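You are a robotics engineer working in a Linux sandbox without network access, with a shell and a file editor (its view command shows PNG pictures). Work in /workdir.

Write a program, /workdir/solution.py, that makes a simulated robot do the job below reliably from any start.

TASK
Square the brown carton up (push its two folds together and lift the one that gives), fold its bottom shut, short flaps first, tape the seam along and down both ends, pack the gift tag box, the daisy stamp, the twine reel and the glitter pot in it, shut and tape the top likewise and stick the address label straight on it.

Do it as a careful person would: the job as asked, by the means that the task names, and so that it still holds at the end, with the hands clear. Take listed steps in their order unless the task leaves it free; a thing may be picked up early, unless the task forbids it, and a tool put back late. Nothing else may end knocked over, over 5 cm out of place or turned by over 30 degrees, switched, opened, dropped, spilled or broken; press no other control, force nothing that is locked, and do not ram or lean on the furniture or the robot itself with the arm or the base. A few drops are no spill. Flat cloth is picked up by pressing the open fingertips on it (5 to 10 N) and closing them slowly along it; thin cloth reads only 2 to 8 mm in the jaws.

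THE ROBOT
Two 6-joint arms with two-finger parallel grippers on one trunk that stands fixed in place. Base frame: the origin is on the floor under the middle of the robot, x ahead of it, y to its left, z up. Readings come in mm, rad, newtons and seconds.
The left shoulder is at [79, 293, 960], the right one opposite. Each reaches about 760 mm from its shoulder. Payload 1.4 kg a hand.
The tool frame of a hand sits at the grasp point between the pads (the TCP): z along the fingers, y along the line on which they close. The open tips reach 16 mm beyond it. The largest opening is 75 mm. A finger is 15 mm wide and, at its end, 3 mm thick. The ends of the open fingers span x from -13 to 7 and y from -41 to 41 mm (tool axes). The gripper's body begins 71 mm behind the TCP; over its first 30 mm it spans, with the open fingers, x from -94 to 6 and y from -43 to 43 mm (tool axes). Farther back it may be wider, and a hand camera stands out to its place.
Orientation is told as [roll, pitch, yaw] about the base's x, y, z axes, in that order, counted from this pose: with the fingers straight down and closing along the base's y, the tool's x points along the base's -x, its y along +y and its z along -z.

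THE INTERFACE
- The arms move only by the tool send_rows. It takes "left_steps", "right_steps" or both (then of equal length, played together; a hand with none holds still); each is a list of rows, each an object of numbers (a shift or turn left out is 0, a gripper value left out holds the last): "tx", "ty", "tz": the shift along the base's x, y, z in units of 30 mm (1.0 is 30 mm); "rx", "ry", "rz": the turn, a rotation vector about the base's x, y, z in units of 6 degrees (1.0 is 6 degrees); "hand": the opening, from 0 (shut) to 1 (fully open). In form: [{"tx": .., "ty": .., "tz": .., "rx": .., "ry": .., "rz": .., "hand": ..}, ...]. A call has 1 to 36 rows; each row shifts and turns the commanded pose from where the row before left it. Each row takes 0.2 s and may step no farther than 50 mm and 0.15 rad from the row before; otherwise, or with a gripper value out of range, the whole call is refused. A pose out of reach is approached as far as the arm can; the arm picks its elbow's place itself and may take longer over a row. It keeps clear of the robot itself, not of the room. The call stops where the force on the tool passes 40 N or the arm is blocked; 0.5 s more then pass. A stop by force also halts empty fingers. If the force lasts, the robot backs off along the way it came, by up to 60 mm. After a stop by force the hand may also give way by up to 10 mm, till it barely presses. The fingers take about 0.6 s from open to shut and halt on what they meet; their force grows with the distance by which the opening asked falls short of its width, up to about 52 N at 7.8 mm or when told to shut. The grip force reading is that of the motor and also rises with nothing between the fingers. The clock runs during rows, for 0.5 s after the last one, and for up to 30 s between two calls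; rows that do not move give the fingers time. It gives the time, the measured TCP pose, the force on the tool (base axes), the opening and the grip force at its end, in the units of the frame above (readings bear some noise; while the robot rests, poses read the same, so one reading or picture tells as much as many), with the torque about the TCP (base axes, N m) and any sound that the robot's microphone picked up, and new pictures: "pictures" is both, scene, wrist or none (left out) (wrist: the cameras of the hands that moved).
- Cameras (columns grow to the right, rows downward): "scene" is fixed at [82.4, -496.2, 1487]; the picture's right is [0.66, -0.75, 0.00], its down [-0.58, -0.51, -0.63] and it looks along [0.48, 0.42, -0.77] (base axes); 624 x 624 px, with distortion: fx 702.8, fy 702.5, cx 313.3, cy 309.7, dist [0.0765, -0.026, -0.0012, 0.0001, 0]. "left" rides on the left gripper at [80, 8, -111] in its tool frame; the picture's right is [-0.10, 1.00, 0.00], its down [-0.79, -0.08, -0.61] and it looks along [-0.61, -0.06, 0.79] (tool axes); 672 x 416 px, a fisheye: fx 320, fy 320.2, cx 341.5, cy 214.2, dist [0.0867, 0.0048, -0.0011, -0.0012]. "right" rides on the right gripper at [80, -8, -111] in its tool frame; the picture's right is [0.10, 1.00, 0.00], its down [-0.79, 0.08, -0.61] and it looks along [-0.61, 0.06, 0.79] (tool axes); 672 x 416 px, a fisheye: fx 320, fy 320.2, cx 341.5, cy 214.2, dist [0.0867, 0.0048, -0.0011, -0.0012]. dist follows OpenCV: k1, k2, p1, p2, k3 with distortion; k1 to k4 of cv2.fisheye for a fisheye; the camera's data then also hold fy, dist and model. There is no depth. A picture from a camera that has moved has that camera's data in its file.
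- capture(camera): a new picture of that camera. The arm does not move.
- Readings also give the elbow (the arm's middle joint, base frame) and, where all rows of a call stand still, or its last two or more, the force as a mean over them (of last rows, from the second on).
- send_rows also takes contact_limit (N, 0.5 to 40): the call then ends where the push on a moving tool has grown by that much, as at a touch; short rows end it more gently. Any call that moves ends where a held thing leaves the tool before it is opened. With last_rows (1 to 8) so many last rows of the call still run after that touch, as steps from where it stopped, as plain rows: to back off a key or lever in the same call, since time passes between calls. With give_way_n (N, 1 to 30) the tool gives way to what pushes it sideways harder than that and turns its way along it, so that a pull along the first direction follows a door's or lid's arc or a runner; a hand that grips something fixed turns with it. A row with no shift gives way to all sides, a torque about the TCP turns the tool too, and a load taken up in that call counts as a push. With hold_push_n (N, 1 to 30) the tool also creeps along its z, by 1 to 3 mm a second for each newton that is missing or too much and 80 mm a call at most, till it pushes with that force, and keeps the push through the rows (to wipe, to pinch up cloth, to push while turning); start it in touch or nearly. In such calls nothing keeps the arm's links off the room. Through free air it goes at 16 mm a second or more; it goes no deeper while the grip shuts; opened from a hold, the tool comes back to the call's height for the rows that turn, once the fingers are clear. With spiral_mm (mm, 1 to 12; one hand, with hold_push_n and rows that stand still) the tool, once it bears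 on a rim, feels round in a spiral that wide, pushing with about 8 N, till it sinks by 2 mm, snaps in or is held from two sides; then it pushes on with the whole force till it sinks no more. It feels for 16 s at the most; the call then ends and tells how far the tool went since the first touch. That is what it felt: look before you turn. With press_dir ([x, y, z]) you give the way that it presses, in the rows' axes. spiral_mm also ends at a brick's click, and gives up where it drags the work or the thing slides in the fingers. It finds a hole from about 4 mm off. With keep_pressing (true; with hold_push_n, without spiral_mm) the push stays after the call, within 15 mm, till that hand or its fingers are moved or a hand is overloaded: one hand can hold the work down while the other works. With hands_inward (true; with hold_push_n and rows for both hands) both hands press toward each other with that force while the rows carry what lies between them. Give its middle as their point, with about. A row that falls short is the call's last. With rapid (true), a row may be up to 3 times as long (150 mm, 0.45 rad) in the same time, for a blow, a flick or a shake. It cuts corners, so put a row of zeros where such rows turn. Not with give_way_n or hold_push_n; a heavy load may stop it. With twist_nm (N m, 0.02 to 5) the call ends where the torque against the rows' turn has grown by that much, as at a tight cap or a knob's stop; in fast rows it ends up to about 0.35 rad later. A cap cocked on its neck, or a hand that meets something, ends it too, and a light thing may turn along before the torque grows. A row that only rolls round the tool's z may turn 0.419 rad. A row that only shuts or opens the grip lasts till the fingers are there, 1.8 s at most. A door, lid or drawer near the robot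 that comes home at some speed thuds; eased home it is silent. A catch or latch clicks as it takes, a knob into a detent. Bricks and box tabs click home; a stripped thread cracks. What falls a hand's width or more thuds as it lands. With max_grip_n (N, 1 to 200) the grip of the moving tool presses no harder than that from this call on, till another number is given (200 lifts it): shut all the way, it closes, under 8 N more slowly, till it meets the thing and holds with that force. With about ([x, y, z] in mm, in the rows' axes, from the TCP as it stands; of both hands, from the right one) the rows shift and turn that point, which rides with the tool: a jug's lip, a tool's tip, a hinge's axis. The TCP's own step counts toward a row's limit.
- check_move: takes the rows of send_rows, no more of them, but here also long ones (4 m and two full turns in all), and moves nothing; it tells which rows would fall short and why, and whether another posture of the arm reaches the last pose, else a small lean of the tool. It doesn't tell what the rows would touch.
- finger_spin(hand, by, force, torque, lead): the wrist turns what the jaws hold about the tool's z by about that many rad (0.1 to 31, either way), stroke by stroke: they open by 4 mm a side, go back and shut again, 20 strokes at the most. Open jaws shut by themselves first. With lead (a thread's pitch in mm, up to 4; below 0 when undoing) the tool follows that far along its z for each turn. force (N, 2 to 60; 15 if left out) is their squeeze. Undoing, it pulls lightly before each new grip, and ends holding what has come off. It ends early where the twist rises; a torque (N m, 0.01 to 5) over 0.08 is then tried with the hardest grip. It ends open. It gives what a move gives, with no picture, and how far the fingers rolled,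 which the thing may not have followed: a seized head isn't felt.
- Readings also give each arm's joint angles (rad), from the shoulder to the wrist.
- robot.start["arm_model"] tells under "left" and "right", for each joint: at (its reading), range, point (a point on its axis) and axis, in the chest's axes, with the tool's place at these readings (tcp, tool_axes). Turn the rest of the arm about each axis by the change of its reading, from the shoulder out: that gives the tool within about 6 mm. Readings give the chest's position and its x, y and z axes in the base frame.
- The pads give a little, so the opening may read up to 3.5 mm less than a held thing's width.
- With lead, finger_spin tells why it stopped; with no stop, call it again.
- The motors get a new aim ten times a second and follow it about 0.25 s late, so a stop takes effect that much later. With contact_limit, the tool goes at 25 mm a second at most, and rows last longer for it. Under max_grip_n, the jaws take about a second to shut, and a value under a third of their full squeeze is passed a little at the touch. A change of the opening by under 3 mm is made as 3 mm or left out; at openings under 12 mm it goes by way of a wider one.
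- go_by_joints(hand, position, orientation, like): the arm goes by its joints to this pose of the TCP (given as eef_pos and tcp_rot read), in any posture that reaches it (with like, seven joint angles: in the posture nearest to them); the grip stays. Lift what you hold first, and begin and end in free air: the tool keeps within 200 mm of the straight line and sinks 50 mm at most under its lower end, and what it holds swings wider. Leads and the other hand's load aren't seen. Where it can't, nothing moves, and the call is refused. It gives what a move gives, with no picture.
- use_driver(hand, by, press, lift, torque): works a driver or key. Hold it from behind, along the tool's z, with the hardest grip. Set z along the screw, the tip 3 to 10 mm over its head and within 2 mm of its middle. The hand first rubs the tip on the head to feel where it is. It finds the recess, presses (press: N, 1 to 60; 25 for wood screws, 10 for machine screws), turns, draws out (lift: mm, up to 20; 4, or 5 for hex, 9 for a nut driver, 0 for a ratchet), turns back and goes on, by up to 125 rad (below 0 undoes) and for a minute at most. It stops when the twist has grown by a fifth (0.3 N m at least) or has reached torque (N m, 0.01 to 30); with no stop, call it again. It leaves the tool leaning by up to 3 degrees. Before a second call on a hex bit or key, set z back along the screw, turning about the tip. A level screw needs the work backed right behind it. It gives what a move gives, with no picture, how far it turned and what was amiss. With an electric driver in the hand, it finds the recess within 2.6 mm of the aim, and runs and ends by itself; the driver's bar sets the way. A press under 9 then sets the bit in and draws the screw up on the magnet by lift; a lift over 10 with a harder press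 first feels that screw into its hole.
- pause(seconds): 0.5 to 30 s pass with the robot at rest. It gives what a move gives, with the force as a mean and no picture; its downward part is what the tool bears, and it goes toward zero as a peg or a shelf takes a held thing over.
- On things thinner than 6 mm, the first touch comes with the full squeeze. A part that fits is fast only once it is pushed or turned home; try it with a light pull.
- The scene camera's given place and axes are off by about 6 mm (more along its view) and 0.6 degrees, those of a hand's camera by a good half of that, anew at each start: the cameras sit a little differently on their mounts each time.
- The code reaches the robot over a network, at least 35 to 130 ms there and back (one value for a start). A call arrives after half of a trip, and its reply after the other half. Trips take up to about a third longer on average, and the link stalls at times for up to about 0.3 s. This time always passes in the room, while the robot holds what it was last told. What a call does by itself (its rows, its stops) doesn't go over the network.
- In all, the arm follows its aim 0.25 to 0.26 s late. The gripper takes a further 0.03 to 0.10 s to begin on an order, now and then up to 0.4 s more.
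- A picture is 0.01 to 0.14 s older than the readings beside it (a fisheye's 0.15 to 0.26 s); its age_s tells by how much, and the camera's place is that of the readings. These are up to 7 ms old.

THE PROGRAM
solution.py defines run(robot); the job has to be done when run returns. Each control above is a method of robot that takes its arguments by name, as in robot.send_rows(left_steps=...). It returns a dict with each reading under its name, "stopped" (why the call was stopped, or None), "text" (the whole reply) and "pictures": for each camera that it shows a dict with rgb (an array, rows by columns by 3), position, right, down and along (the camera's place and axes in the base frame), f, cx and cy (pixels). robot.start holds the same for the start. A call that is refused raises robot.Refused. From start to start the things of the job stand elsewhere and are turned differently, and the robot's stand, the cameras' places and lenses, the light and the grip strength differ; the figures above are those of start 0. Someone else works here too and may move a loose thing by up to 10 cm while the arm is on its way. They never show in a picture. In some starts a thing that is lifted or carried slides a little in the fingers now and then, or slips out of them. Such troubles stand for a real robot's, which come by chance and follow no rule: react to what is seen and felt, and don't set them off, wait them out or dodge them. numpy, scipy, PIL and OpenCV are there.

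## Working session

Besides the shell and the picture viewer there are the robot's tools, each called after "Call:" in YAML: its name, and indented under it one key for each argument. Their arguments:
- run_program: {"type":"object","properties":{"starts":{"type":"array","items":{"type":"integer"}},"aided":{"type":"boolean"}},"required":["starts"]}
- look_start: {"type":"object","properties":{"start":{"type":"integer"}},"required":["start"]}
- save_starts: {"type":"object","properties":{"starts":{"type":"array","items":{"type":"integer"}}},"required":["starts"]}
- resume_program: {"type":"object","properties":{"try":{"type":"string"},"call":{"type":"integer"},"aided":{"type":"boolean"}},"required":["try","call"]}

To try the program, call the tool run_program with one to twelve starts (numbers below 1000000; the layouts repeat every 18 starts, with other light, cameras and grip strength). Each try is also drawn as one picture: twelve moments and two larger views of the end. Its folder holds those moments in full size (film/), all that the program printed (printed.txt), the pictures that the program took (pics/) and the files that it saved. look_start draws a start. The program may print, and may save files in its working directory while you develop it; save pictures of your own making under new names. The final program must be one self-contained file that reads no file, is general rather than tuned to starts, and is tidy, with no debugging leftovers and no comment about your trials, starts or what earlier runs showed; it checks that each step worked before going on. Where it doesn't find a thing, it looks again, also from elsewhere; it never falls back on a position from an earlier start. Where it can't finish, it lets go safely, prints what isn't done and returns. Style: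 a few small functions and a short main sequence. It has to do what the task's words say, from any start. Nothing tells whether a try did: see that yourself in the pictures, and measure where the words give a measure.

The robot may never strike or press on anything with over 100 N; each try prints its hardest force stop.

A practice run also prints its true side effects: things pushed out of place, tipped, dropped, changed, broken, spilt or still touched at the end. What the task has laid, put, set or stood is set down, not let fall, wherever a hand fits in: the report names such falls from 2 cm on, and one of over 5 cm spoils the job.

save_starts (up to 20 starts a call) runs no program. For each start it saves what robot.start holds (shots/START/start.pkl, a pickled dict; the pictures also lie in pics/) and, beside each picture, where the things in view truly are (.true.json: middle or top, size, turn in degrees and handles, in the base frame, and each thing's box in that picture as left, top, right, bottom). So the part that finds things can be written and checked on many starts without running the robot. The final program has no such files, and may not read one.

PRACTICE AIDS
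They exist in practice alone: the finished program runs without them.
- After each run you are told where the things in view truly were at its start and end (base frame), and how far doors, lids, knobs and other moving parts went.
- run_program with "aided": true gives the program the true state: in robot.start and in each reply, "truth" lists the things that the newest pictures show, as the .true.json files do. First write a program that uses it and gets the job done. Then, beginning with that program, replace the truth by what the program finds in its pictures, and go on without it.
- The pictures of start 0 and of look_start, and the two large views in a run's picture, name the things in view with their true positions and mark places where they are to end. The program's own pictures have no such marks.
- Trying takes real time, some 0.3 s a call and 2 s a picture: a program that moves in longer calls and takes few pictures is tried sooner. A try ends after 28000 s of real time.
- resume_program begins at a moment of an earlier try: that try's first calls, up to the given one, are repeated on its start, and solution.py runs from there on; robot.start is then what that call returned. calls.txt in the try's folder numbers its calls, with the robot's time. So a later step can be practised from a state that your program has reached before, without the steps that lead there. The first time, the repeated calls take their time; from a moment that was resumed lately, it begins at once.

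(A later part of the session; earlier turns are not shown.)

```bash
cd /workdir; cat src/b_room.py src/c_rig.py
```

```text
# ---------------------------------------------------------------- keeping clear

# Balls (x, y, z, radius) that cover the arm: one open finger, the hand, the wrist and the two long links.
FINGER = vec([-7, 2, 13, 3], [3, 2, 13, 3], [-13, 3, 3, 4], [2, 3, 3, 5], [-21, 5, -9, 6], [1, 5, -9, 6], [-10, 6, -16, 7],
             [-33, 7, -25, 8], [-1, 7, -25, 8], [-18, 8, -32, 9], [-48, 10, -42, 11], [-3, 10, -42, 11], [-26, 12, -52, 13],
             [-80, 13, -62, 14], [-56, 14, -62, 15], [-6, 14, -62, 15])
HAND = vec(*[[x, y, -78, 18] for x in (-79, -44, -9) for y in (-30, 0, 30)], [-84, 0, -102, 16], [-44, 0, -108, 31], [-44, 0, -138, 31],
           [0, 0, -124, 9], [20, 0, -124, 9], [40, 0, -124, 9], [60, 0, -124, 9], [87, 0, -123, 22])
WRIST = vec([0, 0, 0, 42], [45, 0, 10, 42], [55, 0, 65, 45])
FOREARM = vec([0, 0, 0, 50], [60, 0, 55, 40], [120, 0, 60, 38], [180, 0, 60, 38])
UPPER_ARM = vec([0, 0, 70, 45], [0, 0, 135, 45], [0, 0, 200, 45])


def balls(arm, q, opening=None):
    """Centres and radii of the balls that cover an arm and what it holds."""
    parts = {6: np.vstack([FINGER, FINGER * (1, -1, 1, 1), HAND, arm.held]), 3: WRIST, 2: FOREARM, 1: UPPER_ARM}
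    frames = arm.frames(q)
    centres = [part[:, :3] @ np.swapaxes(frames[k][..., :3, :3], -1, -2) + frames[k][..., None, :3, 3] for k, part in parts.items()]
    apart = 37.5 * np.asarray(arm.opening if opening is None else opening)[..., None, None] * frames[6][..., None, :3, 1]
    centres[0][..., :32, :] += apart * np.repeat((1, -1), 16)[:, None]
    return np.concatenate(centres, -2), np.concatenate([part[:, 3] for part in parts.values()])


def block(T, low, high):
    """A box between two corners in a frame."""
    low, high = vec(*low), vec(*high)
    return inv(T @ pose((low + high) / 2)).astype(np.float32), np.abs(high - low).astype(np.float32) / 2


def distances(points, blocks):
    """Signed distance of each point from the nearest block."""
    points, least = points.astype(np.float32), np.float32(1e3)
    for T, half in blocks:
        beyond = np.abs(points @ np.swapaxes(T[..., :3, :3], -1, -2) + T[..., None, :3, 3]) - half
        outside = np.maximum(beyond, 0)
        deepest = np.maximum(np.maximum(beyond[..., 0], beyond[..., 1]), beyond[..., 2])
        least = np.minimum(least, np.sqrt(np.einsum("...i,...i", outside, outside)) + np.minimum(deepest, 0))
    return least


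def arm_blocks(arm, T=None, opening=None):
    """Blocks that cover an arm, for the other one to avoid."""
    frames = arm.frames(arm.joints(arm.goal if T is None else T)[0])
    wide = 37.5 * (arm.opening if opening is None else opening)
    return [block(frames[6], (-25, -wide - 8, -12), (8, wide + 8, 16)), block(frames[6], (-55, -wide - 20, -45), (8, wide + 20, -12)),
            block(frames[6], (-94, -wide - 30, -112), (8, wide + 30, -45)), block(frames[6], (-75, -30, -166), (-13, 30, -112)),
            block(frames[6], (-13, -20, -142), (105, 20, -104)), block(frames[3], (-38, -38, -38), (98, 38, 105)),
            block(frames[2], (-40, -38, 0), (245, 38, 98)), block(frames[1], (-45, -45, 0), (45, 45, 300))]


def room_left(arm, q, blocks, opening=None, touching=False):
    """The least gap between an arm and the blocks. At work, the fingertips may touch and the rest needs ever more room."""
    centres, radii = balls(arm, q, opening)
    if touching:
        radii = radii + np.r_[np.tile(np.clip((4 - FINGER[:, 2]) * 0.1, -8, 6) - 12 * (FINGER[:, 2] > 0), 2), np.full(len(radii) - 32, 6)]
    return (distances(centres, blocks) - radii).min(-1)


def orientations(step=15):
    """Tool axes in all directions that point level or downward, each at all rolls."""
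    leans = [turn(Z, spin) @ turn(Y, -lean) @ turn(Z, -spin) for lean in range(0, 106, step * 2 // 3)
             for spin in np.linspace(0, 360, int(360 / step * np.sin(np.radians(lean))) + 1, endpoint=False)]
    return (np.array(leans)[:, None] @ turn(Z, np.arange(0, 360, step)) @ DOWN).reshape(-1, 3, 3)


ORIENTATIONS = orientations()
DOWNWARD = ORIENTATIONS[ORIENTATIONS[:, 2, 2] < -0.3]
TURNS, NEIGHBOURS = cKDTree(DOWNWARD.reshape(-1, 9)).query(DOWNWARD.reshape(-1, 9), 19)
TURNS = 15 * TURNS**2


def rate(arm, paths, blocks, opening=None, touching=True):
    """Marks for paths (path, step, pose) by their distance from the joints' limits and from things: below 0 is no good."""
    q, margin = arm.joints(paths)
    marks = (margin.min(1) - 0.04) * 60
    marks[np.abs(np.diff(q, axis=1)).max((1, 2), initial=0) > 1.5] = -99
    good = marks > 0
    if good.any():
        gaps = room_left(arm, q[good], blocks, opening, touching).min(1)
        worst = np.minimum(marks[good], gaps)
        marks[good] = np.where(worst < 0, worst, 1 / (1 / (marks[good] + 1e-3) + 1 / (np.abs(gaps) + 1e-3) + 0.05))
    return marks


def route(arm, goal, blocks, want=14):
    """Joint angles on a clear way from where the arm is to the goal: direct, or by one or two places in between."""
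    start, end = arm.joints(arm.goal)[0], arm.joints(goal)[0]
    ends = room_left(arm, np.array([start, end]), blocks)
    shares, spread = np.linspace(0, 1, 17)[:, None], 0

    def clear(a, b):
        q = a[..., None, :] + shares * (b - a)[..., None, :]
        need = np.minimum(*[least - 2 + 40 * np.abs(q - at).max(-1) for least, at in zip(ends, (start, end))])
        return (room_left(arm, q, blocks) > np.minimum(need, want * (1 - spread))).all(-1)

    if clear(start, end):
        return [end]
    rng = np.random.default_rng(0)
    for spread in (0.1, 0.2, 0.3, 0.45, 0.6):
        hands = arm.frames(start + rng.choice((0, 0, 0.2, 0.5, 0.8, 1, 1), (240, 1)) * (end - start))[-1]
        lifts = rng.normal(0, 100 * spread, (240, 3)) + rng.random((240, 1)) * (120 + 300 * spread) * Z
        turns = Rotation.from_rotvec(rng.normal(0, spread, (240, 3))).as_matrix()
        vias, margin = arm.joints(pose(lifts) @ hands @ pose(-60 * rng.random((240, 1)) * Z, turns))
        vias = vias[margin > 0.08]
        vias = vias[room_left(arm, vias, blocks) > want * (1 - spread)]
        firsts, lasts = vias[clear(start, vias)], vias[clear(vias, end)]
        ways = [(a, b) for a in firsts for b in lasts]
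        ways.sort(key=lambda way: np.linalg.norm(np.diff([start, *way, end], axis=0) * (2, 2, 2, 1, 1, 0.5), axis=1).sum())
        for a, b in ways[:80]:
            if clear(a, b):
                return [a, b, end]
    raise Trouble(f"the {arm.side} arm found no clear way")


# ---------------------------------------------------------------- moving

def between(A, B, share):
    R = Rotation.from_rotvec(share * rotvec(B[:3, :3] @ A[:3, :3].T)).as_matrix() @ A[:3, :3]
    return pose(A[:3, 3] + share * (B[:3, 3] - A[:3, 3]), R)


def gap(A, B):
    """Distance (mm) and angle (degrees) from one pose to another."""
    return np.linalg.norm(B[:3, 3] - A[:3, 3]), np.degrees(np.linalg.norm(rotvec(B[:3, :3] @ A[:3, :3].T)))


def row(A, B, opening):
    step = [*(B[:3, 3] - A[:3, 3]) / 30, *np.degrees(rotvec(B[:3, :3] @ A[:3, :3].T)) / 6, opening]
    return dict(zip(("tx", "ty", "tz", "rx", "ry", "rz", "hand"), map(float, step)))


class Rig:
    """The robot with both arms."""

    def __init__(self, robot):
        self.robot = robot
        self.left, self.right = self.arms = Arm("left"), Arm("right")
        self.mat = self.scene_camera = None
        self.room = {}
        self.take(robot.start)

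    def take(self, reply):
        self.reply = reply
        for arm in self.arms:
            arm.read(reply)

    def play(self, tracks, **options):
        """Sends poses, one a row, for one or both arms. Returns why it was stopped, if it was."""
        rows = {arm: [] for arm in tracks}
        for poses in zip(*tracks.values()):
            n = int(np.max([gap(arm.aim, T) / vec(48, 8.3) for arm, T in zip(tracks, poses)])) + 1
            for arm, T in zip(tracks, poses):
                rows[arm] += [row(between(arm.aim, T, k / n), between(arm.aim, T, (k + 1) / n), arm.opening) for k in range(n)]
                arm.aim = T
        for first in range(0, len(rows[arm]), 36):
            self.take(self.robot.send_rows(**{arm.side + "_steps": rows[arm][first:first + 36] for arm in tracks}, **options))
            if self.reply["stopped"]:
                for arm in self.arms:
                    arm.push = np.zeros(3)
                    arm.accept()
                    arm.aim = arm.reading
                return self.reply["stopped"]
        return None

    def follow(self, paths, speed=30, **options):
        """Moves arms through true poses, each alone or with the force to push with, at speed mm a row."""
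        tracks = {arm: [] for arm in paths}
        for goals in zip(*paths.values()):
            goals = [goal if isinstance(goal, tuple) else (goal, np.zeros(3)) for goal in goals]
            far = np.max([(*gap(arm.goal, T), np.linalg.norm(push - arm.push)) for arm, (T, push) in zip(paths, goals)], axis=0)
            n = int(max(far[0] / speed, far[1] / min(speed / 3, 6.5), far[2] / 3)) + 1
            for arm, (T, push) in zip(paths, goals):
                start, before = arm.goal, arm.push
                tracks[arm] += [arm.command(between(start, T, k / n), before + (push - before) * k / n) for k in range(1, n + 1)]
        for arm in tracks:
            worst = min(tracks[arm], key=arm.margin)
            if arm.margin(worst) < -0.05:
                note("OUT OF REACH", arm.side, arm.margin(worst), worst[:3, 3], arm.joints(worst)[0])
        return self.play(tracks, **options)

    def move(self, goals, speed=30, within=None):
        """Moves hands through free air, and goes on correcting till they are within so many mm."""
        for _ in range(4):
            stopped = self.follow({arm: [T] for arm, T in goals.items()}, speed)
            for arm in goals:
                arm.accept()
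            if stopped or not within or all(gap(arm.goal, T)[0] < within for arm, T in goals.items()):
                return stopped

    def work(self, paths, speed=10, within=5, most=7, log=None):
        """Follows paths of (pose, push) against a resistance, mending each push by up to so many newtons as the hand lags."""
        extras = {arm: np.zeros(3) for arm in paths}
        for goals in zip(*paths.values()):
            for _ in range(3):
                stopped = self.follow({arm: [(T, push + extras[arm])] for arm, (T, push) in zip(paths, goals)}, speed)
                if stopped:
                    raise Trouble(f"a hand was stopped at work: {stopped}")
                lags = {arm: arm.lag() for arm in paths}
                log and log()
                for arm, (_, more) in lags.items():
                    extras[arm] = (extras[arm] + 0.8 * more) / max(np.linalg.norm(extras[arm] + 0.8 * more) / most, 1)
                if all(np.linalg.norm(short) < within for short, _ in lags.values()):
                    break
            log or brief(self, *[x for arm in paths for x in (arm.side[0], lags[arm][0], arm.push)])
        return max(np.linalg.norm(short) for short, _ in lags.values())

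    def other(self, arm):
        return self.arms[arm is self.left]

    def fixtures(self, *things):
        """The blocks of the room, with these further ones."""
        return [part for group in self.room.values() for part in group] + list(things)

    def around(self, arm, *things):
        """All that an arm has to keep clear of: the room, the other arm and these blocks."""
        return self.fixtures(*arm_blocks(self.other(arm)), *things)

    def travel(self, arm, goal, things=(), speed=40, within=None):
        """Takes a hand to a pose by a clear way."""
        q, path = arm.joints(arm.goal)[0], []
        for via in route(arm, goal, self.around(arm, *things)):
            count = int(np.abs(via - q).max() / 0.04) + 1
            poses = arm.frames(q + (via - q) * np.linspace(0, 1, count + 1)[1:, None])[-1]
            for T, following in zip(poses, [*poses[1:], None]):
                far = following is None or gap(path[-1] if path else arm.goal, following) / vec(speed, 6.5)
                if np.max(far) >= 1:
                    path.append(T)
            q = via
        stopped = self.follow({arm: path}, speed)
        arm.accept()
        if stopped:
            raise Trouble(f"the {arm.side} arm was stopped on its way: {stopped}")
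        if within and gap(arm.goal, goal)[0] > within:
            self.move({arm: goal}, within=within)

    def grip(self, openings, rows=3, **options):
        for arm, opening in openings.items():
            arm.opening = opening
        return self.play({arm: [arm.aim] * rows for arm in openings}, **options)

    def park(self, *arms):
        self.move({arm: pose((270, -arm.sign * 300, 1010), turn(Y, -15) @ DOWN) for arm in arms}, speed=45)

    def rest(self, arm, things=()):
        """Takes a hand out of the way: to the clear place that lies farthest to its own side."""
        poses = np.array([pose(arm.base, turn(Z, -arm.sign * out)) @ pose((220, 0, 70), turn(Y, -20) @ DOWN) for out in range(60, -21, -10)])
        gaps = room_left(arm, arm.joints(poses)[0], self.around(arm, *things))
        self.travel(arm, poses[np.argmax(np.minimum(gaps, 40))], things)

    def look(self, arm=None):
        if arm is None:
            return View(self.robot.capture(camera="scene")["pictures"]["scene"], self.scene_camera)
        self.take(self.robot.pause(seconds=0.5))
        view = View(self.robot.capture(camera=arm.side)["pictures"][arm.side])
        view.T = arm.camera(view, arm.reading)
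        return view
```

```bash
cd /workdir; cat src/f_carton.py
```

```text
# ---------------------------------------------------------------- the carton

HALF = vec(78.5, 108.5, 51)
BOARD, FLAP, TOP = 3.5, 76.0, 53.0
PANELS = list(itertools.product(("short", "long"), (1, -1)))


class Carton:
    """The opened carton. Its frame sits in the middle: x across the seam, y along it, z to the end that is worked on."""

    def __init__(self, T, shear=0.0, folds=None):
        self.T, self.shear = T, shear
        self.folds = folds or {(kind, side, end): 0.0 for kind, side in PANELS for end in (1, -1)}

    def moved(self, T=None, shear=None):
        return Carton(self.T if T is None else T, self.shear if shear is None else shear, dict(self.folds))

    def wall(self, kind, side):
        """A wall's frame: x along it, y out of its outer face, z to the end that is worked on."""
        slant = turn(Z, self.shear)
        if kind == "short":
            return self.T @ pose(side * (HALF[1] - BOARD / 2) * Y, slant @ turn(Z, 90 - 90 * side))
        return self.T @ pose(slant @ X * side * (HALF[0] - BOARD / 2), turn(Z, -90 * side))

    def flap(self, kind, side, angle=None, end=1):
        """A flap's frame: x along its crease, y out of its outer face, z to its free edge."""
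        crease = pose((HALF[2] - 4 * (kind == "short")) * Z, turn(X, self.folds[kind, side, end] if angle is None else angle))
        return self.wall(kind, side) @ pose(R=turn(Y, 90 - 90 * end)) @ crease

    def blocks(self, but=()):
        parts = []
        for kind, side in PANELS:
            wide = HALF[0 if kind == "short" else 1]
            parts.append(block(self.wall(kind, side), (-wide, -2, -HALF[2]), (wide, 2, HALF[2] - 4)))
            parts += [block(self.flap(kind, side, end=end), (5 - wide, -2, 0), (wide - 5, 2, FLAP))
                      for end in (1, -1) if (kind, side, end) not in but]
        return parts


def lying(front, shear):
    """The carton on its side, given the place of the wall that lies on the mat."""
    return Carton(front @ pose(BOARD / 2 * Z, turn(Y, -90)) @ pose(turn(Z, shear) @ X * (HALF[0] - BOARD / 2)), shear)


def best(rig, arm, paths, things, opening, cost=0):
    """The mark and the path of the best of many paths for a hand at work."""
    marks = rate(arm, paths, rig.fixtures(*things), opening)
    merits = np.where(marks > 0, 100 + marks - cost, marks)
    k = np.argmax(merits)
    note("choose", arm.side, (marks > 0).sum(), "of", len(marks), "mark", marks[k].round(1), "cost", np.round(100 + marks[k] - merits[k], 1), "along", paths[k, 1, :3, 2] * 100, "cam", paths[k, 1, :3, 0] * 100)
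    return merits[k], paths[k]


def cheapest(costs, stiffness):
    """The total cost and the chain of neighbouring tool axes, one a step, that costs least."""
    totals, sources = costs[:, 0], []
    for cost in costs.T[1:]:
        ways = totals[NEIGHBOURS] + stiffness * TURNS
        sources.append(np.take_along_axis(NEIGHBOURS, ways.argmin(1)[:, None], 1)[:, 0])
        totals = ways.min(1) + cost
    chosen = [totals.argmin()]
    for source in reversed(sources):
        chosen.insert(0, source[chosen[0]])
    return totals.min(), chosen


def smoothest(rig, arm, poses, things, opening, costs, stiffness=1):
    """The merit and the path that takes at each step one of the poses (axes, step), keeping clear and turning little."""
    steps = np.arange(poses.shape[1])
    blocks = [[(T[k] if T.ndim > 2 else T, half) for T, half in rig.fixtures(*things)] for k in steps]
    marks = np.column_stack([rate(arm, poses[:, k:k + 1], blocks[k], opening) for k in steps])
    costs = costs + np.where(marks > 0, 10 / (np.abs(marks) + 0.5), 100 - marks)
    for _ in range(25):
        total, chosen = cheapest(costs, stiffness)
        path = poses[chosen, steps]
        cuts = [k for k in steps[1:] if chosen[k] != chosen[k - 1]
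                and rate(arm, slide(poses[chosen[k - 1], k], path[k], (0.3, 0.7))[None], blocks[k], opening) < 0.7 * marks[chosen, steps][k - 1:k + 1].min()]
        if not cuts or total > 100:
            break
        for k in cuts:
            costs[chosen[k - 1:k + 1], (k - 1, k)] += 2
    note("smooth", arm.side, _, round(total, 1), marks[chosen, steps], "along", path[[1, -3], :3, 2].ravel() * 100, "cam", path[-3, :3, 0] * 100)
    return 100 - total - 30 * len(cuts), path


def feasible(arm, merit, path):
    if merit <= 0:
        raise Trouble(f"the {arm.side} hand cannot get at its work")
    return path


def choose(rig, arm, paths, things, opening, cost=0):
    return feasible(arm, *best(rig, arm, paths, things, opening, cost))


def near(wanted, degrees):
    """The tool axes within an angle of the wanted ones, and how far off each is."""
    offs = np.degrees(np.linalg.norm(rotvec(ORIENTATIONS @ wanted.T), axis=1))
    return np.concatenate([[wanted], ORIENTATIONS[offs < degrees]]), np.r_[0, offs[offs < degrees]]


def open_up(rig, front):
    """Pushes the two folds of the flat carton together and raises the one that gives."""
    left, right = rig.arms
    angles = vec(2, 2, 2, 2, 4, 12, 24, 35, 48, 62, 78, 97, 70, 45, 25)
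    pushes = vec(0, 0, 4, 12, 24, 25, 22, 12, 6, 3, 2, 2, 0, 0, 0)
    late = np.interp(np.maximum.accumulate(angles), (47, 97), (0, 1))
    fronts = front @ pose(-60 * late[:, None] * Y)
    folds = (fronts @ pose((0, -105, BOARD), turn(X, -angles)) @ pose(-153.5 * Y))[:, :3, 3]
    tips = folds - np.r_[16, 14, np.full(11, 8), 20, 35][:, None] * front[:3, 1] + np.r_[45, np.interp(angles[1:], (2, 60), (-6, -10))][:, None] * Z
    stops = (fronts @ pose(vec([0, 118, 55], [0, 115, 5], *[[0, 109, 1 + 14 * (share > 0)] for share in late[2:]])))[:, :3, 3]
    leans = np.arange(-20, 61, 5.0)
    axes = front[:3, :3] @ turn(Y, -leans) @ facing((0, -0.17, -1), Y)
    plans = {right: choose(rig, right, tip_at(tips, axes[:, None]), [], 0, np.abs(leans) / 5)}
    axes, offs = near(front[:3, :3] @ facing((0.4, -0.45, -1), -X), 50)
    paths = tip_at(stops, turn(front[:3, 0], -18 * late) @ axes[:, None])
    plans[left] = choose(rig, left, paths, lying(fronts, angles - 90).blocks(), 0, offs / 3)
    rig.grip({left: 0, right: 0})
    for arm in rig.arms:
        rig.travel(arm, plans[arm][0], [block(front, (-127, -255, 0), (127, 105, 8))])
    rig.move({arm: plans[arm][1] for arm in rig.arms}, speed=15, within=1.5)
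    forces = {right: pushes[:, None] * (front[:3, :3] @ turn(X, -angles / 3) @ Y),
              left: -(0.9 * pushes[:, None] + 1) * front[:3, 1] - 7 * (late[:, None] == 0) * Z}
    rig.follow({left: [(plans[left][2], forces[left][2])]}, speed=5)
    for part, speed in ((slice(2, 5), 4), (slice(5, 8), 4), (slice(8, 9), 4), (slice(9, 12), 6), (slice(12, None), 15)):
        stopped = rig.follow({arm: list(zip(plans[arm][part], forces[arm][part])) for arm in rig.arms}, speed)
        state(rig, f"open {stopped and stopped[:50]}")
    rig.move({arm: pose(40 * Z - 25 * arm.sign * front[:3, 1]) @ plans[arm][-1] for arm in rig.arms})


def slide(start, goal, shares):
    return np.array([between(start, goal, share) for share in shares])


def stand_up(rig, carton, goal):
    """Takes the lying carton by its upper flap and rolls it upright over its far lower edge."""
    edge = pose((inv(carton.T) @ carton.flap("long", -1, end=-1) @ pose(FLAP * Z * (carton.folds["long", -1, -1] < 45)))[:3, 3])
    tilts = vec(0, 0, 0, 12, 25, 38, 48, 58, 68, 79, 90, 90)
    start = carton.T @ edge @ pose(R=turn(Y, 90))
    stages = carton.moved(slide(start, goal @ edge, np.minimum(tilts / 75, 1)) @ pose(R=turn(Y, tilts - 90)) @ inv(edge))
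    paths, costs = [], []
    for first, last, along, yaw, roll in itertools.product((-15, -25, -35, -45), (-10, 0, 10), (-40, 0, 40), range(-50, 51, 10), (0, 180)):
        flaps = stages.flap("long", 1, first + (last - first) * tilts / 90)
        flaps[:3] = pose(vec([-45, 0, 8], [-10, 0, -0.5 * abs(first)], [0, 0, 0]) @ start[:3, :3].T) @ flaps[:3]
        flaps[-1] = flaps[-1] @ pose((0, 0, 65))
        paths.append(flaps @ pose((along, 0, 42), turn(Y, yaw) @ turn(X, 180) @ turn(Z, roll)))
        costs.append((abs(first) + abs(last) + abs(along) / 2 + abs(yaw) / 2) / 12)
    options = {arm: best(rig, arm, np.array(paths), stages.blocks(but=[("long", 1, 1)]), np.r_[0.8, 0.8, np.zeros(8), 0.6, 0.6], np.array(costs)) for arm in rig.arms}
    arm = max(options, key=lambda arm: options[arm][0])
    plan = feasible(arm, *options[arm])
    rig.rest(rig.other(arm), carton.blocks())
    rig.grip({arm: 0.8})
    rig.travel(arm, plan[0], carton.blocks(), within=2)
    rig.follow({arm: plan[1:3]}, speed=10)
    rig.grip({arm: 0}, rows=5)
    snap(rig, "pinched")
    rig.follow({arm: [*plan[3:7], *[(T, -1.5 * Z) for T in plan[7:-1]], plan[-2]]}, speed=12)
    rig.grip({arm: 0.6})
    rig.move({arm: plan[-1]}, speed=15)
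    carton.T = goal


def lifted(T):
    return pose(40 * Z) @ T @ pose(-20 * Z)


def pinches(rig, arm, stages, kind, side, things=()):
    """A way to take an upright flap from above and to keep hold of it through the carton's stages, and to let go."""
    paths, costs = [], []
    middle = 0 if kind == "short" else side * arm.sign * 55
    for bend, height, along, yaw, roll in itertools.product((0, -7, -14), (52, 62), (-30, -15, 0, 15, 30), range(-50, 51, 10), (0, 180)):
        grips = stages.flap(kind, side, bend * np.clip(stages.shear / 40, 0, 1)) @ pose((middle + along, 0, height), turn(Y, yaw) @ turn(X, 180) @ turn(Z, roll))
        grips[[0, -1]] = lifted(grips[[0, -1]])
        paths.append(grips)
        costs.append((abs(along) + abs(yaw) / 2 - 2 * bend + height) / 12)
    return choose(rig, arm, np.array(paths), [*stages.blocks(but=[(kind, side, 1)]), *things], np.r_[0.5, 0.5, np.zeros(len(grips) - 4), 0.5, 0.5], np.array(costs))


def pinch(rig, carton, plans, opening=0.5):
    """Takes hold of flaps as the first two poses of each hand's plan tell."""
    rig.grip({arm: opening for arm in plans})
    for arm, plan in plans.items():
        rig.travel(arm, plan[0], carton.blocks(), within=2)
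    rig.follow({arm: plan[1:2] for arm, plan in plans.items()}, speed=12)
    rig.grip({arm: 0 for arm in plans}, rows=5)


def let_go(rig, arm, opening=0.5):
    rig.follow({arm: [arm.goal]})
    rig.grip({arm: opening})
    rig.move({arm: lifted(arm.goal)}, speed=15, within=4)


def square(rig, carton, spot, over=57):
    """Takes both short flaps, bends the carton past square so that it stays square, and sets it on the spot."""
    shears = np.r_[[carton.shear] * 2, np.linspace(carton.shear, over, 7), over / 2, 0, 0, 0]
    places = slide(carton.T @ pose(R=turn(Z, carton.shear / 2)), spot, np.r_[0, 0, 0, 0.4, 0.8, np.ones(8)]) @ pose(R=turn(Z, -shears / 2))
    places[:, 2, 3] += np.r_[0, 0, np.full(9, 10), -3, -3]
    stages = carton.moved(places, shears)
    plans = {arm: pinches(rig, arm, stages, "short", -arm.sign) for arm in rig.arms}
    pinch(rig, carton, plans)
    rig.follow({arm: plan[2:9] for arm, plan in plans.items()}, speed=12)
    snap(rig, "over")
    rig.follow({arm: plan[9:-1] for arm, plan in plans.items()}, speed=12)
    carton.T, carton.shear = spot, 0.0


def hold_flap(rig, arm, carton, kind, side, spot=None):
    """Pinches an upright flap, to hold the carton by. Returns the way on which the hand can draw it to a spot."""
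    stages = carton.moved(slide(carton.T, carton.T if spot is None else spot, (0, 0, 0.25, 0.5, 0.75, 1, 1)))
    plan = pinches(rig, arm, stages, kind, side)
    pinch(rig, carton, {arm: plan})
    return plan[2:-1]


def sweep(rig, arm, carton, kind, side, angles, things, radius=58):
    """The best way for shut fingers to come to a flap, to sweep it through these angles and to draw back."""
    frames, options = carton.flap(kind, side, angles), []
    stages = carton.moved()
    stages.folds[kind, side, 1] = angles + (2 if kind == "short" else 6)
    for along in (0, -20, 20) if kind == "short" else (0,):
        points = (frames @ pose(vec([along, 20, radius + 15], *[[along, 2, radius]] * (len(angles) - 2), [along, 22, radius])))[:, :3, 3]
        poses, slopes = touch(points, frames[:, :3, 1], DOWNWARD[:, None])
        rises = -DOWNWARD[..., 2] @ frames[:, :3, 2].T
        poses[..., :3, 3] += (np.maximum(-slopes, 0) * (FLAP - radius) / np.maximum(rises, 0.3))[..., None] * frames[:, :3, 1]
        costs = abs(along) / 100 + 12 * np.maximum(np.interp(angles, (40, 80), (0.25, 0.1)) - slopes, 0)
        options.append(smoothest(rig, arm, poses, stages.blocks() + things, 0, costs))
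    return feasible(arm, *max(options, key=lambda option: option[0]))


def fold_short(rig, arm, carton, side, press):
    """Sweeps a short flap down into the carton and lets its crease set, while the other hand holds the carton."""
    angles = np.r_[0, np.linspace(0, 150, 10), 112, 90]
    plan, other = sweep(rig, arm, carton, "short", side, angles, arm_blocks(rig.other(arm))), rig.other(arm)
    rig.grip({arm: 0})
    rig.travel(arm, plan[0], carton.blocks(), within=2)
    pushes = -carton.flap("short", side, angles)[:, :3, 1] * np.interp(angles, (0, 15, 90), (0, 3.5, 4.5))[:, None]
    backing = 2 * carton.wall("short", side)[:3, 1] - pushes * (1, 1, 0) - press * Z
    rig.work({arm: list(zip(plan, pushes))[1:-2], other: [(other.goal, push) for push in backing[1:-2]]})
    rig.take(rig.robot.pause(seconds=5))
    snap(rig, "folded")
    rig.follow({arm: plan[-2:], other: [other.goal] * 2}, speed=12)
    carton.folds["short", side, 1] = 88


def fold_long(rig, carton, side):
    """Pinches a long flap by one of its corners, bends it down and lets its crease set."""
    angles, folded = vec(0, 0, 0, 20, 40, 60, 74, 60, 46, 46, 46), carton.moved()
    folded.folds["long", side, 1] = angles
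    paths, costs = [], []
    for end, yaw, roll in itertools.product((1, -1), range(30, 91, 10), (0, 180)):
        grip = pose((end * 92, 0, 63), turn(Y, end * yaw) @ turn(X, 180) @ turn(Z, roll))
        paths.append(carton.flap("long", side, angles) @ grip @ pose(-np.r_[45, np.zeros(9), 45][:, None] * Z))
        costs.append(abs(yaw - 70) / 20)
    openings = np.r_[0.45, 0.45, np.zeros(7), 0.35, 0.35]
    options = {arm: best(rig, arm, np.array(paths), folded.blocks(but=[("long", side, 1)]), openings, np.array(costs)) for arm in rig.arms}
    arm = max(options, key=lambda arm: options[arm][0])
    plan = feasible(arm, *options[arm])
    rig.rest(rig.other(arm), carton.blocks())
    pinch(rig, carton, {arm: plan}, 0.45)
    grip = inv(carton.flap("long", side, 0)) @ plan[1]
    arm.point = apply(inv(grip), (0, 0, 0))
    for angle in (0, 20, 40, 60, 80):
        rig.follow({arm: [(carton.flap("long", side, angle) @ grip, -6 * Z)]}, speed=12)
        brief(rig, arm.lag()[0])
    rig.take(rig.robot.pause(seconds=6))
    snap(rig, "folded")
    rig.follow({arm: [(plan[-4], -4 * Z), plan[-3]]}, speed=12)
    arm.point = TIP
    rig.grip({arm: 0.35})
    rig.move({arm: plan[-1]}, speed=12, within=6)
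    carton.folds["long", side, 1] = 46


def fold_end(rig, carton, spot):
    """Folds the four upper flaps, the short ones first, and leaves the carton on the spot. The right hand holds its short flap."""
    left, right = rig.arms
    fold_short(rig, left, carton, 1, 12)
    locate(rig, carton)
    way = hold_flap(rig, left, carton, "long", 1, spot)
    let_go(rig, right)
    fold_short(rig, right, carton, -1, 10)
    rig.rest(right, carton.blocks())
    rig.follow({left: way}, speed=12)
    let_go(rig, left)
    carton.T = spot
    locate(rig, carton)


def weakness(arm, T, press):
    """By how many newtons a hand in these poses falls short of pressing down so hard."""
    return np.maximum(press - arm.strength(arm.joints(T)[0], -Z), 0)


def press_top(rig, arm, carton, places, press, things):
    """Presses shut fingertips on the taped top, at one of the places (x, y, cost) where they are clear of these things."""
    axes = ORIENTATIONS[touch(Z, Z, ORIENTATIONS)[1] > 0.3]
    points = places[:, None, None] * (1, 1, 0) + (TOP + vec(35, 0))[:, None] * Z
    paths = touch(apply(carton.T, points), Z, axes[:, None])[0].reshape(-1, 2, 4, 4)
    plan = choose(rig, arm, paths, things + carton.blocks(), 0, np.repeat(places[:, 2], len(axes)) + weakness(arm, paths[:, -1], press))
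    note("press at", apply(inv(carton.T) @ plan[1], TIP), weakness(arm, plan[1], press))
    rig.grip({arm: 0})
    rig.travel(arm, plan[0], carton.blocks(), within=2)
    rig.work({arm: [(plan[1], -5 * Z), (plan[1], -press * Z)]})


def lift_off(rig, arm, carton):
    rig.follow({arm: [arm.goal, pose(45 * Z) @ arm.goal]}, speed=15)
    rig.rest(arm, carton.blocks())


def turn_over(rig, carton, place):
    """Takes the carton between its long walls, lifts it, rolls it end over end with the right wrist and sets it down."""
    left, right = rig.arms
    rolls = vec(0, 0, 0, 0, 0, 0, 30, 60, 90, 120, 150, 180, 180, 180, 180, 180)
    heights = vec(119, 119, 119, 119, 140, *[178] * 7, 90, 57, 59, 59)
    outs, squeezes = HALF[0] + np.r_[30, 6, np.zeros(13), 30], np.r_[0, 0, 0, np.full(11, 9), 0, 0]
    options = []
    for slant, way in itertools.product(range(40, 91, 5), (1, -1)):
        spot = flat_pose(*place, right.bearing(place) + slant - 20)
        axles = slide(carton.T, spot, np.r_[0, 0, 0, 0, 0.3, np.ones(11)])
        axles[:, 2, 3] = TABLE + heights
        turned = axles @ pose(R=turn(X, way * rolls))
        paths, costs = [], []
        for side, first, middle, last, nod in itertools.product((1, -1), (0, 10, 20, 30), (0, 10), (-10, 0, 10), (0, 2, 4)):
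            yaws = np.interp(range(16), (3, 5, 8, 11, 13), (first, 0, -way * middle, 0, last))
            axes = turn(Z, yaws) @ turn(Y, nod * np.interp(range(16), (3, 5, 11, 13), (1, 0, 0, -1))) @ facing(X, side * Y)
            paths.append(turned @ tip_at(-(outs + np.abs(yaws) / 6)[:, None] * X, axes))
            costs.append((first + middle + abs(last)) / 20 + nod / 2)
        stages = carton.moved(turned @ pose(8 * Z))
        options.append((*best(rig, right, np.array(paths), stages.blocks(), 0.7, np.array(costs)), stages, axles))
    merit, plan, stages, axles = max(options, key=lambda option: option[0])
    plans, normals = {right: feasible(right, merit, plan)}, axles[:, :3, 0]
    poses, slopes = touch(axles[:, :3, 3] + outs[:, None] * normals, normals, DOWNWARD[:, None])
    plans[left] = feasible(left, *smoothest(rig, left, poses, stages.blocks(), 0, 10 * np.maximum(0.2 - slopes, 0), 5))
    rig.grip({left: 0, right: 0.7})
    for arm, plan in plans.items():
        rig.travel(arm, plan[0], carton.blocks(), within=2)
    rig.move({arm: plan[1] for arm, plan in plans.items()}, speed=12, within=2)
    paths = {arm: list(zip(plan, arm.sign * squeezes[:, None] * normals)) for arm, plan in plans.items()}
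    for part in (slice(2, 4), slice(4, 6), slice(6, 8), slice(8, 10), slice(10, 12), slice(12, 13), slice(13, 14), slice(14, None)):
        rig.follow({arm: path[part] for arm, path in paths.items()}, speed=12)
        snap(rig, "turn")
        note(*[(arm.lag()[0], gap(arm.goal, arm.now())[1].round(1)) for arm in rig.arms])
    carton.T = flat_pose(*place, heading(axles[-1]), TABLE + TOP)
    carton.folds = {(kind, side * (-1 if kind == "short" else 1), -end): angle for (kind, side, end), angle in carton.folds.items()}
```

```bash
cd /workdir; cat src/g_gun.py src/h_pack.py src/e_find.py
```

```text
# ---------------------------------------------------------------- the tape gun

ROLLER, ROLL = vec(142, -48, 0), vec(37, 12, 0)
GUN = vec(*[[x, -16, 0, 19] for x in range(-140, -20, 25)], *[[37 + 28 * np.cos(a), 12 + 28 * np.sin(a), 0, 32] for a in np.arange(7) * 0.9],
          [100, 0, 0, 27], [120, -30, 14, 14], [120, -30, -14, 14], [142, -48, 14, 13], [142, -48, -14, 13])


def gun_blocks(T):
    return [block(T, (-153, -27, -29), (-20, -5, 16)), block(T @ pose(ROLL), (-52, -45, -29), (52, 52, 29)), block(T, (80, -60, -29), (154, 30, 27))]


def gun_grip(at, lean, side):
    """The hand's pose on the handle, in the gun's frame: leaning toward the roll, the camera on the roll's side or not."""
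    return pose((at, -16, -6), facing(turn(Y, -lean) @ -Z, side * X))


WORK_GRIP = gun_grip(-42, 0, 1)


def gun_on_seam(y, z, degrees):
    """The gun's pose in the carton's frame, with its roller at y, z and its nose pointing at an angle from the seam."""
    nose = turn(X, degrees) @ Y
    R = np.column_stack([nose, np.cross(nose, X), -X])
    return pose(vec(0, y, z) - R @ ROLLER, R)


def hold_gun(arm, grip, weight=4.0):
    """Tells the arm that it holds the gun by this grip."""
    arm.held = np.column_stack([apply(inv(grip), GUN[:, :3]), GUN[:, 3]])
    arm.weight, arm.weight_at, arm.point = weight, apply(inv(grip), (25, 0, 0)), apply(inv(grip), ROLLER)


def hold_nothing(arm):
    arm.held, arm.weight, arm.point = np.zeros((0, 4)), 0.0, TIP


def plan_regrasp(rig, place):
    """A first grip on the lying gun and a place to lay it down in, from which the hand can take it the other way round."""
    arm, options = rig.right, []
    handle = pose((-70, -16, 0))
    swings = [(turned, shift) for turned in range(0, 111, 15) for shift in itertools.product((-60, -30, 0, 30), (-40, 0, 40, 80))]
    places = np.array([pose(vec(*shift, 0) @ rig.mat[:3, :3].T) @ place @ handle @ pose(R=turn(Z, turned)) @ inv(handle) for turned, shift in swings])
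    costs = vec(*[turned / 15 + np.hypot(*shift) / 20 for turned, shift in swings])
    bodies = places[:, None] @ pose(GUN[:, :3])
    things = [part for name, group in rig.room.items() if name not in ("table", "gun") for part in group]
    free = ((distances(bodies[..., :3, 3], things) - GUN[:, 3]).min(1) > 15) & ((inv(rig.mat) @ bodies)[:, 5:, 0, 3].min(1) > TABLE_EDGE + 20)
    free &= (inv(rig.mat) @ bodies)[..., 1, 3].max(1) < -MAT[1] + 20
    ups = pose(vec(0, 60)[:, None] * Z)
    things += rig.room["table"]
    second = np.where(free, rate(arm, ups @ (places @ WORK_GRIP)[:, None], things, 0.7), -99)
    for at, lean in itertools.product((-70, -95, -120), (0, 15, 30, 45)):
        grip = gun_grip(at, lean, -1)
        paths = ups @ (np.stack(np.broadcast_arrays(place, places), 1) @ grip)[:, :, None]
        marks = np.minimum(rate(arm, paths.reshape(-1, 4, 4, 4), things + [gun_blocks(np.repeat(paths[:, :, 0] @ inv(grip), 2, 1))[1]][:0], 0.7), second)
        merits = np.where(marks > 0, 100 + np.minimum(marks, 6) - costs + at / 10, marks)
        options.append((merits.max(), (grip, places[merits.argmax()])))
    note("regrasp", [round(o[0]) for o in options])
    return feasible(arm, *max(options, key=lambda option: option[0]))


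def lift_gun(rig, place, grip, things):
    arm = rig.right
    rig.grip({arm: 0.7})
    rig.travel(arm, pose(60 * Z) @ place @ grip, things)
    rig.move({arm: place @ grip}, speed=15, within=1.5)
    rig.grip({arm: 0}, rows=6)
    hold_gun(arm, grip)
    rig.room["gun"] = []
    rig.move({arm: pose(30 * Z) @ place @ grip}, speed=10)


def lay_gun(rig, place, grip, things):
    arm = rig.right
    rig.travel(arm, pose(30 * Z) @ place @ grip, things, speed=25)
    rig.move({arm: place @ grip}, speed=6)
    hold_nothing(arm)
    let_go(rig, arm, 0.7)
    rig.room["gun"] = gun_blocks(place)


def back_wall(rig, carton):
    """Sets the left hand's open fingertips against the left end."""
    arm, leans = rig.left, np.arange(50, 96, 5.0)
    axes = carton.T[:3, :3] @ np.concatenate([turn(X, -leans) @ facing(-Z, side * Y) for side in (1, -1)])
    paths = touch(apply(carton.T, [(0, HALF[1] + out, TOP - 22) for out in (25, 1)]), carton.T[:3, 1], axes[:, None])[0]
    plan = choose(rig, arm, paths, carton.blocks() + arm_blocks(rig.right), 1, np.tile(np.abs(leans - 80) / 4, 2))
    rig.grip({arm: 1})
    rig.travel(arm, plan[0], carton.blocks(), within=3)
    rig.move({arm: plan[1]}, speed=10, within=2)


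def hold_seam(rig, carton):
    """Closes both long flaps with the left hand's fingers, drawing them together toward the seam."""
    arm = rig.left
    lean, y = vec(*itertools.product(range(10, 61, 5), (50, 75))).T
    axes = carton.T[:3, :3] @ turn(X, -lean) @ facing(-Z, Y)
    paths = touch(apply(carton.T, y[:, None, None] * Y + (TOP + vec(72, 35, 15, 0))[:, None] * Z), Z, axes[:, None])[0]
    shut = carton.moved()
    shut.folds["long", 1, 1] = shut.folds["long", -1, 1] = 90
    plan = choose(rig, arm, paths, shut.blocks() + arm_blocks(rig.right), 1, weakness(arm, paths[:, -1], 14) + y / 25)
    rig.travel(arm, plan[0], carton.blocks(), within=2)
    for T, press, opening in zip([*plan[1:], plan[-1]], (2, 5, 7, 11), (1, 0.7, 0.4, 0.3)):
        arm.opening = opening
        rig.work({arm: [(T, -press * Z)]}, most=3)
    carton.folds = shut.folds


def steady(rig, carton, stops, press):
    """Presses the left hand's fingertips on the taped top, clear of the gun's further way."""
    guns = carton.T @ np.array([gun_on_seam(*stop[:3]) for stop in stops[::2]])
    things = [part for T in guns for part in gun_blocks(T) + arm_blocks(rig.right, T @ WORK_GRIP, 0.3)]
    press_top(rig, rig.left, carton, vec(*[(x, y, x / 9) for x in (0, 20, 40, 60) for y in (-60, -30, 0, 30, 60)]), press, things)


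def roll(rig, carton, stops, backing=0.0, press=0.0, speed=6):
    """Takes the roller through stops (y, z, the nose's angle, push along y, push along z). The left hand may back the carton and press on it."""
    left, right = rig.arms
    pushes = vec(*[(0, *stop[3:]) for stop in stops]) @ carton.T[:3, :3].T
    paths = {right: [(carton.T @ gun_on_seam(*stop[:3]) @ WORK_GRIP, push) for stop, push in zip(stops, pushes)]}
    if backing:
        paths[left] = [(left.goal, -backing * push * (1, 1, 0) - press * Z) for push in pushes]
    return rig.work(paths, speed, within=4, most=3, log=lambda: gunlog(rig, f"{right.push}", WORK_GRIP))


def tape(rig, carton):
    """Runs the gun up the right end, along the seam and down the left end, and cuts the tape there."""
    left, right = rig.arms
    end, top, low = HALF[1] + 12, TOP + 11, TOP - 48
    rig.travel(right, carton.T @ gun_on_seam(-end - 45, low, 268) @ WORK_GRIP, carton.blocks(), speed=25)
    back_wall(rig, carton)
    rig.move({right: carton.T @ gun_on_seam(-end - 10, low, 268) @ WORK_GRIP}, speed=10, within=2)
    roll(rig, carton, [(-end, low, 268, 0, 0), (-end, low, 268, 7, 0), (-end, TOP - 16, 264, 7, 0), (-end, TOP - 14, 264, 0, 0)], 1)
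    snap(rig, "wall")
    rig.move({left: pose(25 * carton.T[:3, 1]) @ left.goal}, speed=15)
    locate(rig, carton)
    hold_seam(rig, carton)
    roll(rig, carton, [(-end - 2, TOP + 5, 260, 0, 0), (-end + 8, top + 3, 258, 0, 0), (-98, top, 256, 0, -3), (-95, top, 256, 0, -11)])
    snap(rig, "corner")
    lift_off(rig, left, carton)
    roll(rig, carton, [(y, top, 243 - y / 8, 0.5, -11) for y in (-55, -10, 35, 80)], speed=10)
    snap(rig, "along")
    stops = [(80, top, 233, 0, -11), (96, top, 230, 0.5, -9), (104, top, 229, 0.5, -2), (end + 3, top - 3, 228, 0.5, 0), (end + 4, TOP - 14, 226, 0, -0.5),
             (end, TOP - 16, 225, -6, 0), (end, low, 224, -6, -0.5), (end, low, 240, -5, 0), (end, low, 255, -3, 0), (end + 30, low + 10, 255, 0, 0)]
    steady(rig, carton, stops, 25)
    snap(rig, "steady")
    roll(rig, carton, stops[1:5])
    roll(rig, carton, stops[5:7], 0.5, 25)
    snap(rig, "down")
    roll(rig, carton, stops[7:], 0.5, 25)
    snap(rig, "cut")
    lift_off(rig, left, carton)


# ---------------------------------------------------------------- the goods

# Name: length, width, height, whether it is round, and its place on the carton's floor.
GOODS = {"gift tag box": (70, 45, 28, False, (41, 26)), "daisy stamp": (50, 36, 25, False, (-17, 34)),
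         "twine reel": (44, 44, 34, True, (-16, -35)), "glitter pot": (40, 40, 34, True, (40, -37))}
PAD, FLOOR = vec(-3, 0, 7), -45.5


def item_block(name, T):
    length, width, height, is_round, _ = GOODS[name]
    half = vec(length, width) / 2 * (0.9 if is_round else 1)
    return block(T, (*-half, 0), (*half, height))


def item_grip(name, lean):
    """The hand's pose on a thing, in the thing's frame, leaning so that the camera rises."""
    R = turn(Y, lean) @ DOWN
    return pose((GOODS[name][2] - 8) * Z - R @ PAD, R)


def plan_stowing(rig, arm, carton, name, things):
    """How to lean the hand on a thing, and its way down into the carton, which is hardly longer than the hand."""
    _, width, _, _, (x, y) = GOODS[name]
    options = vec(*itertools.product(range(5, 31, 5), (90, -90), (-10, -5, 0, 5, 10), range(-4, 21, 4), (4, 8, 12)))
    lean, side, yaw, tilt, drop = options.T[..., None]
    shares, heights = vec(0, 0.4, 1, 1, 1), vec(160, 110, 70, 35, 0) + drop + width / 2 * np.abs(np.sin(np.radians(tilt)))
    places = pose(vec(0, y, FLOOR) + x * shares[:, None] * X + heights[..., None] * Z, turn(Y, -tilt * shares - 8 * (1 - shares)) @ turn(Z, side + yaw))
    paths = carton.T @ places @ item_grip(name, lean)
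    marks = rate(arm, paths, rig.around(arm, *carton.blocks(), *things), (width + 4) / 75, touching=False)
    k = np.argmax(np.where(marks > 0, marks - drop[:, 0] / 12, marks - 9))
    note("stow", name, options[k], marks[k].round(1))
    return lean[k, 0], feasible(arm, marks[k] + 2, paths[k])


def grips_on(name, place, lean):
    """All ways down to a grip on a thing that stands in this place."""
    grips = place @ pose(R=turn(Z, np.arange(0, 360, 15 if GOODS[name][3] else 180))) @ item_grip(name, np.reshape(lean, (-1, 1)))
    return pose(vec(50, 0)[:, None] * Z) @ grips.reshape(-1, 1, 4, 4)


def pick(rig, arm, name, place, plan, things):
    width = GOODS[name][1]
    rig.grip({arm: (width + 24) / 75})
    rig.travel(arm, plan[0], [*things, item_block(name, place)], within=2)
    snap(rig, "above", arm)
    rig.move({arm: plan[1]}, speed=12, within=1.5)
    rig.grip({arm: 0}, rows=7, max_grip_n=20)
    note("width", arm.width)
    arm.held = vec([*PAD[:2], 14, 30])
    rig.move({arm: plan[0]}, speed=12)


def put(rig, arm, name, way, things):
    rig.travel(arm, way[0], things, speed=30, within=2)
    for T in way[1:]:
        rig.move({arm: T}, speed=10, within=2)
    snap(rig, "down")
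    hold_nothing(arm)
    rig.grip({arm: (GOODS[name][1] + 7) / 75}, max_grip_n=200)
    rig.follow({arm: way[-2::-1]}, speed=12)


def pass_on(rig, name, place, lean, things):
    """The left hand sets a thing down where the right one can take it with this lean. Returns that place."""
    left, right = rig.arms
    opening, leans = (GOODS[name][1] + 24) / 75, vec(-30, -15, 0, 15)
    spots = [rig.mat @ flat_pose(x, y, yaw, 0) for x in (-190, -160, -130, -100) for y in (90, 120, 150) for yaw in range(0, 360, 30)]
    room = [part for group in rig.room.values() for part in group] + list(things)
    takes = np.array([grips_on(name, spot, lean)[0] for spot in spots])
    second = rate(right, takes, room, opening).reshape(-1, 2, 6).max(1).repeat(2, 0).ravel()
    firsts = grips_on(name, place, leans).reshape(len(leans), -1, 2, 4, 4)
    first = rate(left, firsts.reshape(-1, 2, 4, 4), room, opening).reshape(len(leans), -1)
    lays = pose(vec(50, 2)[:, None] * Z) @ (np.array(spots) @ item_grip(name, leans[:, None]))[:, :, None]
    marks = np.minimum(np.minimum(rate(left, lays.reshape(-1, 2, 4, 4), room, opening).reshape(len(leans), -1), second), first.max(1)[:, None])
    i, j = np.unravel_index(marks.argmax(), marks.shape)
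    note("pass", leans[i], marks[i, j].round(1), spots[j][:2, 3], heading(spots[j]).round())
    pick(rig, left, name, place, feasible(left, marks[i, j], firsts[i, first[i].argmax()]), things)
    put(rig, left, name, lays[i, j], things)
    rig.rest(left, things)
    return spots[j]


def pack(rig, arm, carton, name, places, packed):
    _, width, _, _, slot = GOODS[name]
    place = places.pop(name)
    rig.room["goods"] = [item_block(*item) for item in places.items()]
    lean, way = plan_stowing(rig, arm, carton, name, [item_block(*item) for item in packed.items()])
    if arm is rig.right:
        rig.rest(arm, carton.blocks())
        place = pass_on(rig, name, place, lean, carton.blocks())
    pick(rig, arm, name, place, choose(rig, arm, grips_on(name, place, lean), carton.blocks(), (width + 24) / 75), carton.blocks())
    put(rig, arm, name, way, carton.blocks())
    packed[name] = carton.T @ pose((*slot, FLOOR), turn(Z, 90))


# ---------------------------------------------------------------- finding things with flat tops

def box(x0, x1, y0, y1):
    return vec([x0, y0], [x1, y0], [x1, y1], [x0, y1])


def disc(radius, at=(0, 0)):
    return at + radius * turn(Z, np.arange(0, 360, 10))[:, :2, 0]


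def coloured(view, hues=(0, 360), saturations=(0, 1), values=(0, 1)):
    mask = np.ones(view.rgb.shape[:2], bool)
    for channel, (low, high) in zip(hsv(view.rgb), (hues, saturations, values)):
        mask &= (channel >= low) & (channel <= high)
    return mask


def match(view, layers, guess, reach, angles, step, rim=8):
    """The pose near a guess in which level outlines, each (mask, height, corners), fit best, and how well: 1 is perfect."""
    size = int((max(np.linalg.norm(corners, axis=1).max() for *_, corners in layers) + rim) / step) + 1
    span = step * np.arange(-size - int(reach / step), size + int(reach / step) + 1)
    charts = [view.rectify(2 * mask.astype(np.float32) - 1, guess @ pose(height * Z), span, span) for mask, height, _ in layers]
    ring = cv2.getStructuringElement(cv2.MORPH_ELLIPSE, (2 * int(rim / step) + 1,) * 2)
    scores = np.zeros((len(angles), *[len(span) - 2 * size] * 2), np.float32)
    for k, angle in enumerate(angles):
        for chart, (*_, corners) in zip(charts, layers):
            shape = np.zeros((2 * size + 1,) * 2, np.uint8)
            cv2.fillPoly(shape, [np.int32(16 * (corners @ turn(Z, angle)[:2, :2].T / step + size))], 255, cv2.LINE_AA, 4)
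            shape = shape.astype(np.float32) / 255
            stamp = 2 * shape - cv2.dilate(shape, ring) - 0.7 * cv2.erode(shape, ring)
            scores[k] += cv2.matchTemplate(chart, stamp / np.abs(stamp).sum(), cv2.TM_CCORR) / len(layers)
    top = np.unravel_index(scores.argmax(), scores.shape)
    nearby = tuple(slice(max(i - 3, 0), i + 4) for i in top)
    k, row, column = np.array(ndimage.center_of_mass(np.maximum(scores[nearby] - scores[top] + 0.02, 0))) + [part.start for part in nearby]
    return guess @ flat_pose(span[size] + step * column, span[size] + step * row, np.interp(k, range(len(angles)), angles), 0), scores[top]


def gun_layers(view):
    blue, orange = coloured(view, (195, 290), (0.1, 1), (0.12, 1)), coloured(view, (12, 45), (0.55, 1), (0.25, 1))
    return [(blue, 27, disc(37, (37, 12))), (blue, 14, box(-153, -20, -28, -4)), (blue | orange, 10, disc(56, (37, 12)))]


def label_layers(view):
    value = hsv(view.rgb)[2]
    return [(cv2.morphologyEx(np.uint8(coloured(view, saturations=(0, 0.3), values=(0.5, 1))), cv2.MORPH_CLOSE, np.ones((7, 7))) > 0, 0, box(-57, 57, -38, 38))]


def tray_layers(view):
    return [(~(tan(view) > 0) & ~(green(view) > 0), 6, box(-90, 90, -90, 90))]


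def flat_layers(view):
    return [(green(view) == 0, 4, vec([-127, 100], [-51, 100], [-51, 105], [51, 105], [51, 100], [127, 100], [127, -250], [51, -250], [51, -255], [-51, -255],
                                      [-51, -250], [-127, -250]) + (0, 75))]


def find_leaflet(view, mat):
    """The frame of the leaflet's lower edge."""
    xs, ys = np.arange(90, 300, 2.0), np.arange(-120, 160, 5.0)
    white = view.rectify(coloured(view, saturations=(0, 0.22), values=(0.4, 1)).astype(np.float32), mat, xs, ys)
    edge = xs[np.argmax(cv2.blur(white, (5, 1)) > 0.7, axis=1)] - 3
    slope, place = stats.siegelslopes(edge, ys)
    return mat @ flat_pose(place, 0, -np.degrees(np.arctan(slope)), 0)


# ---------------------------------------------------------------- the room

TABLE_EDGE = -245


def furnish(rig, gun, label, tray, leaflet):
    """Tells the rig what stands in its way."""
    mat, base = rig.mat, np.eye(4)
    rig.room = {"table": [block(mat, (TABLE_EDGE, -900, -200), (500, 640, 0))],
                "walls": [block(mat, (-1500, 630, -700), (700, 900, 1500)), block(base, (-300, -400, 0), (150, 400, 900)), block(base, (-900, -900, 1380), (1200, 900, 1900))],
                "leaflet": [block(leaflet @ pose(-10 * X, turn(Y, 42)), (0, -230, 0), (150, 230, 360))],
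                "feeder": [block(label, (-36, -62, -75), (88, 62, 3)), block(label, (-57, -38, -2), (0, 38, 3))],
                "tray": [block(tray, (-92, -92, 0), (92, 92, 14))], "goods": [block(tray, (-72, -72, 0), (72, 72, 40))],
                "rest": [block(mat, (70, 400, 0), (330, 630, 130)), block(mat, (130, -700, 0), (400, -430, 100))], "gun": gun_blocks(gun)}


def free_spot(rig, ideal, heading_at, height):
    """The place for the upright carton that is free and nearest to an ideal one."""
    things = [part for name, group in rig.room.items() if name != "table" for part in group]
    outline = vec(*[(x, y, 15) for x in np.linspace(-78, 78, 5) for y in np.linspace(-108, 108, 7)])
    places = apply(rig.mat, [(x, y, 0) for x in range(-170, 101, 5) for y in range(-150, 201, 5)])
    for place in places[np.argsort(np.linalg.norm(places[:, :2] - ideal, axis=1))]:
        spot = flat_pose(*place[:2], heading_at(place))
        if apply(inv(rig.mat) @ spot, outline)[:, 0].min() > TABLE_EDGE - 5 and distances(apply(spot, outline), things).min() > 25:
            return pose(height * Z) @ spot
    raise Trouble("there is no free place for the carton")
```

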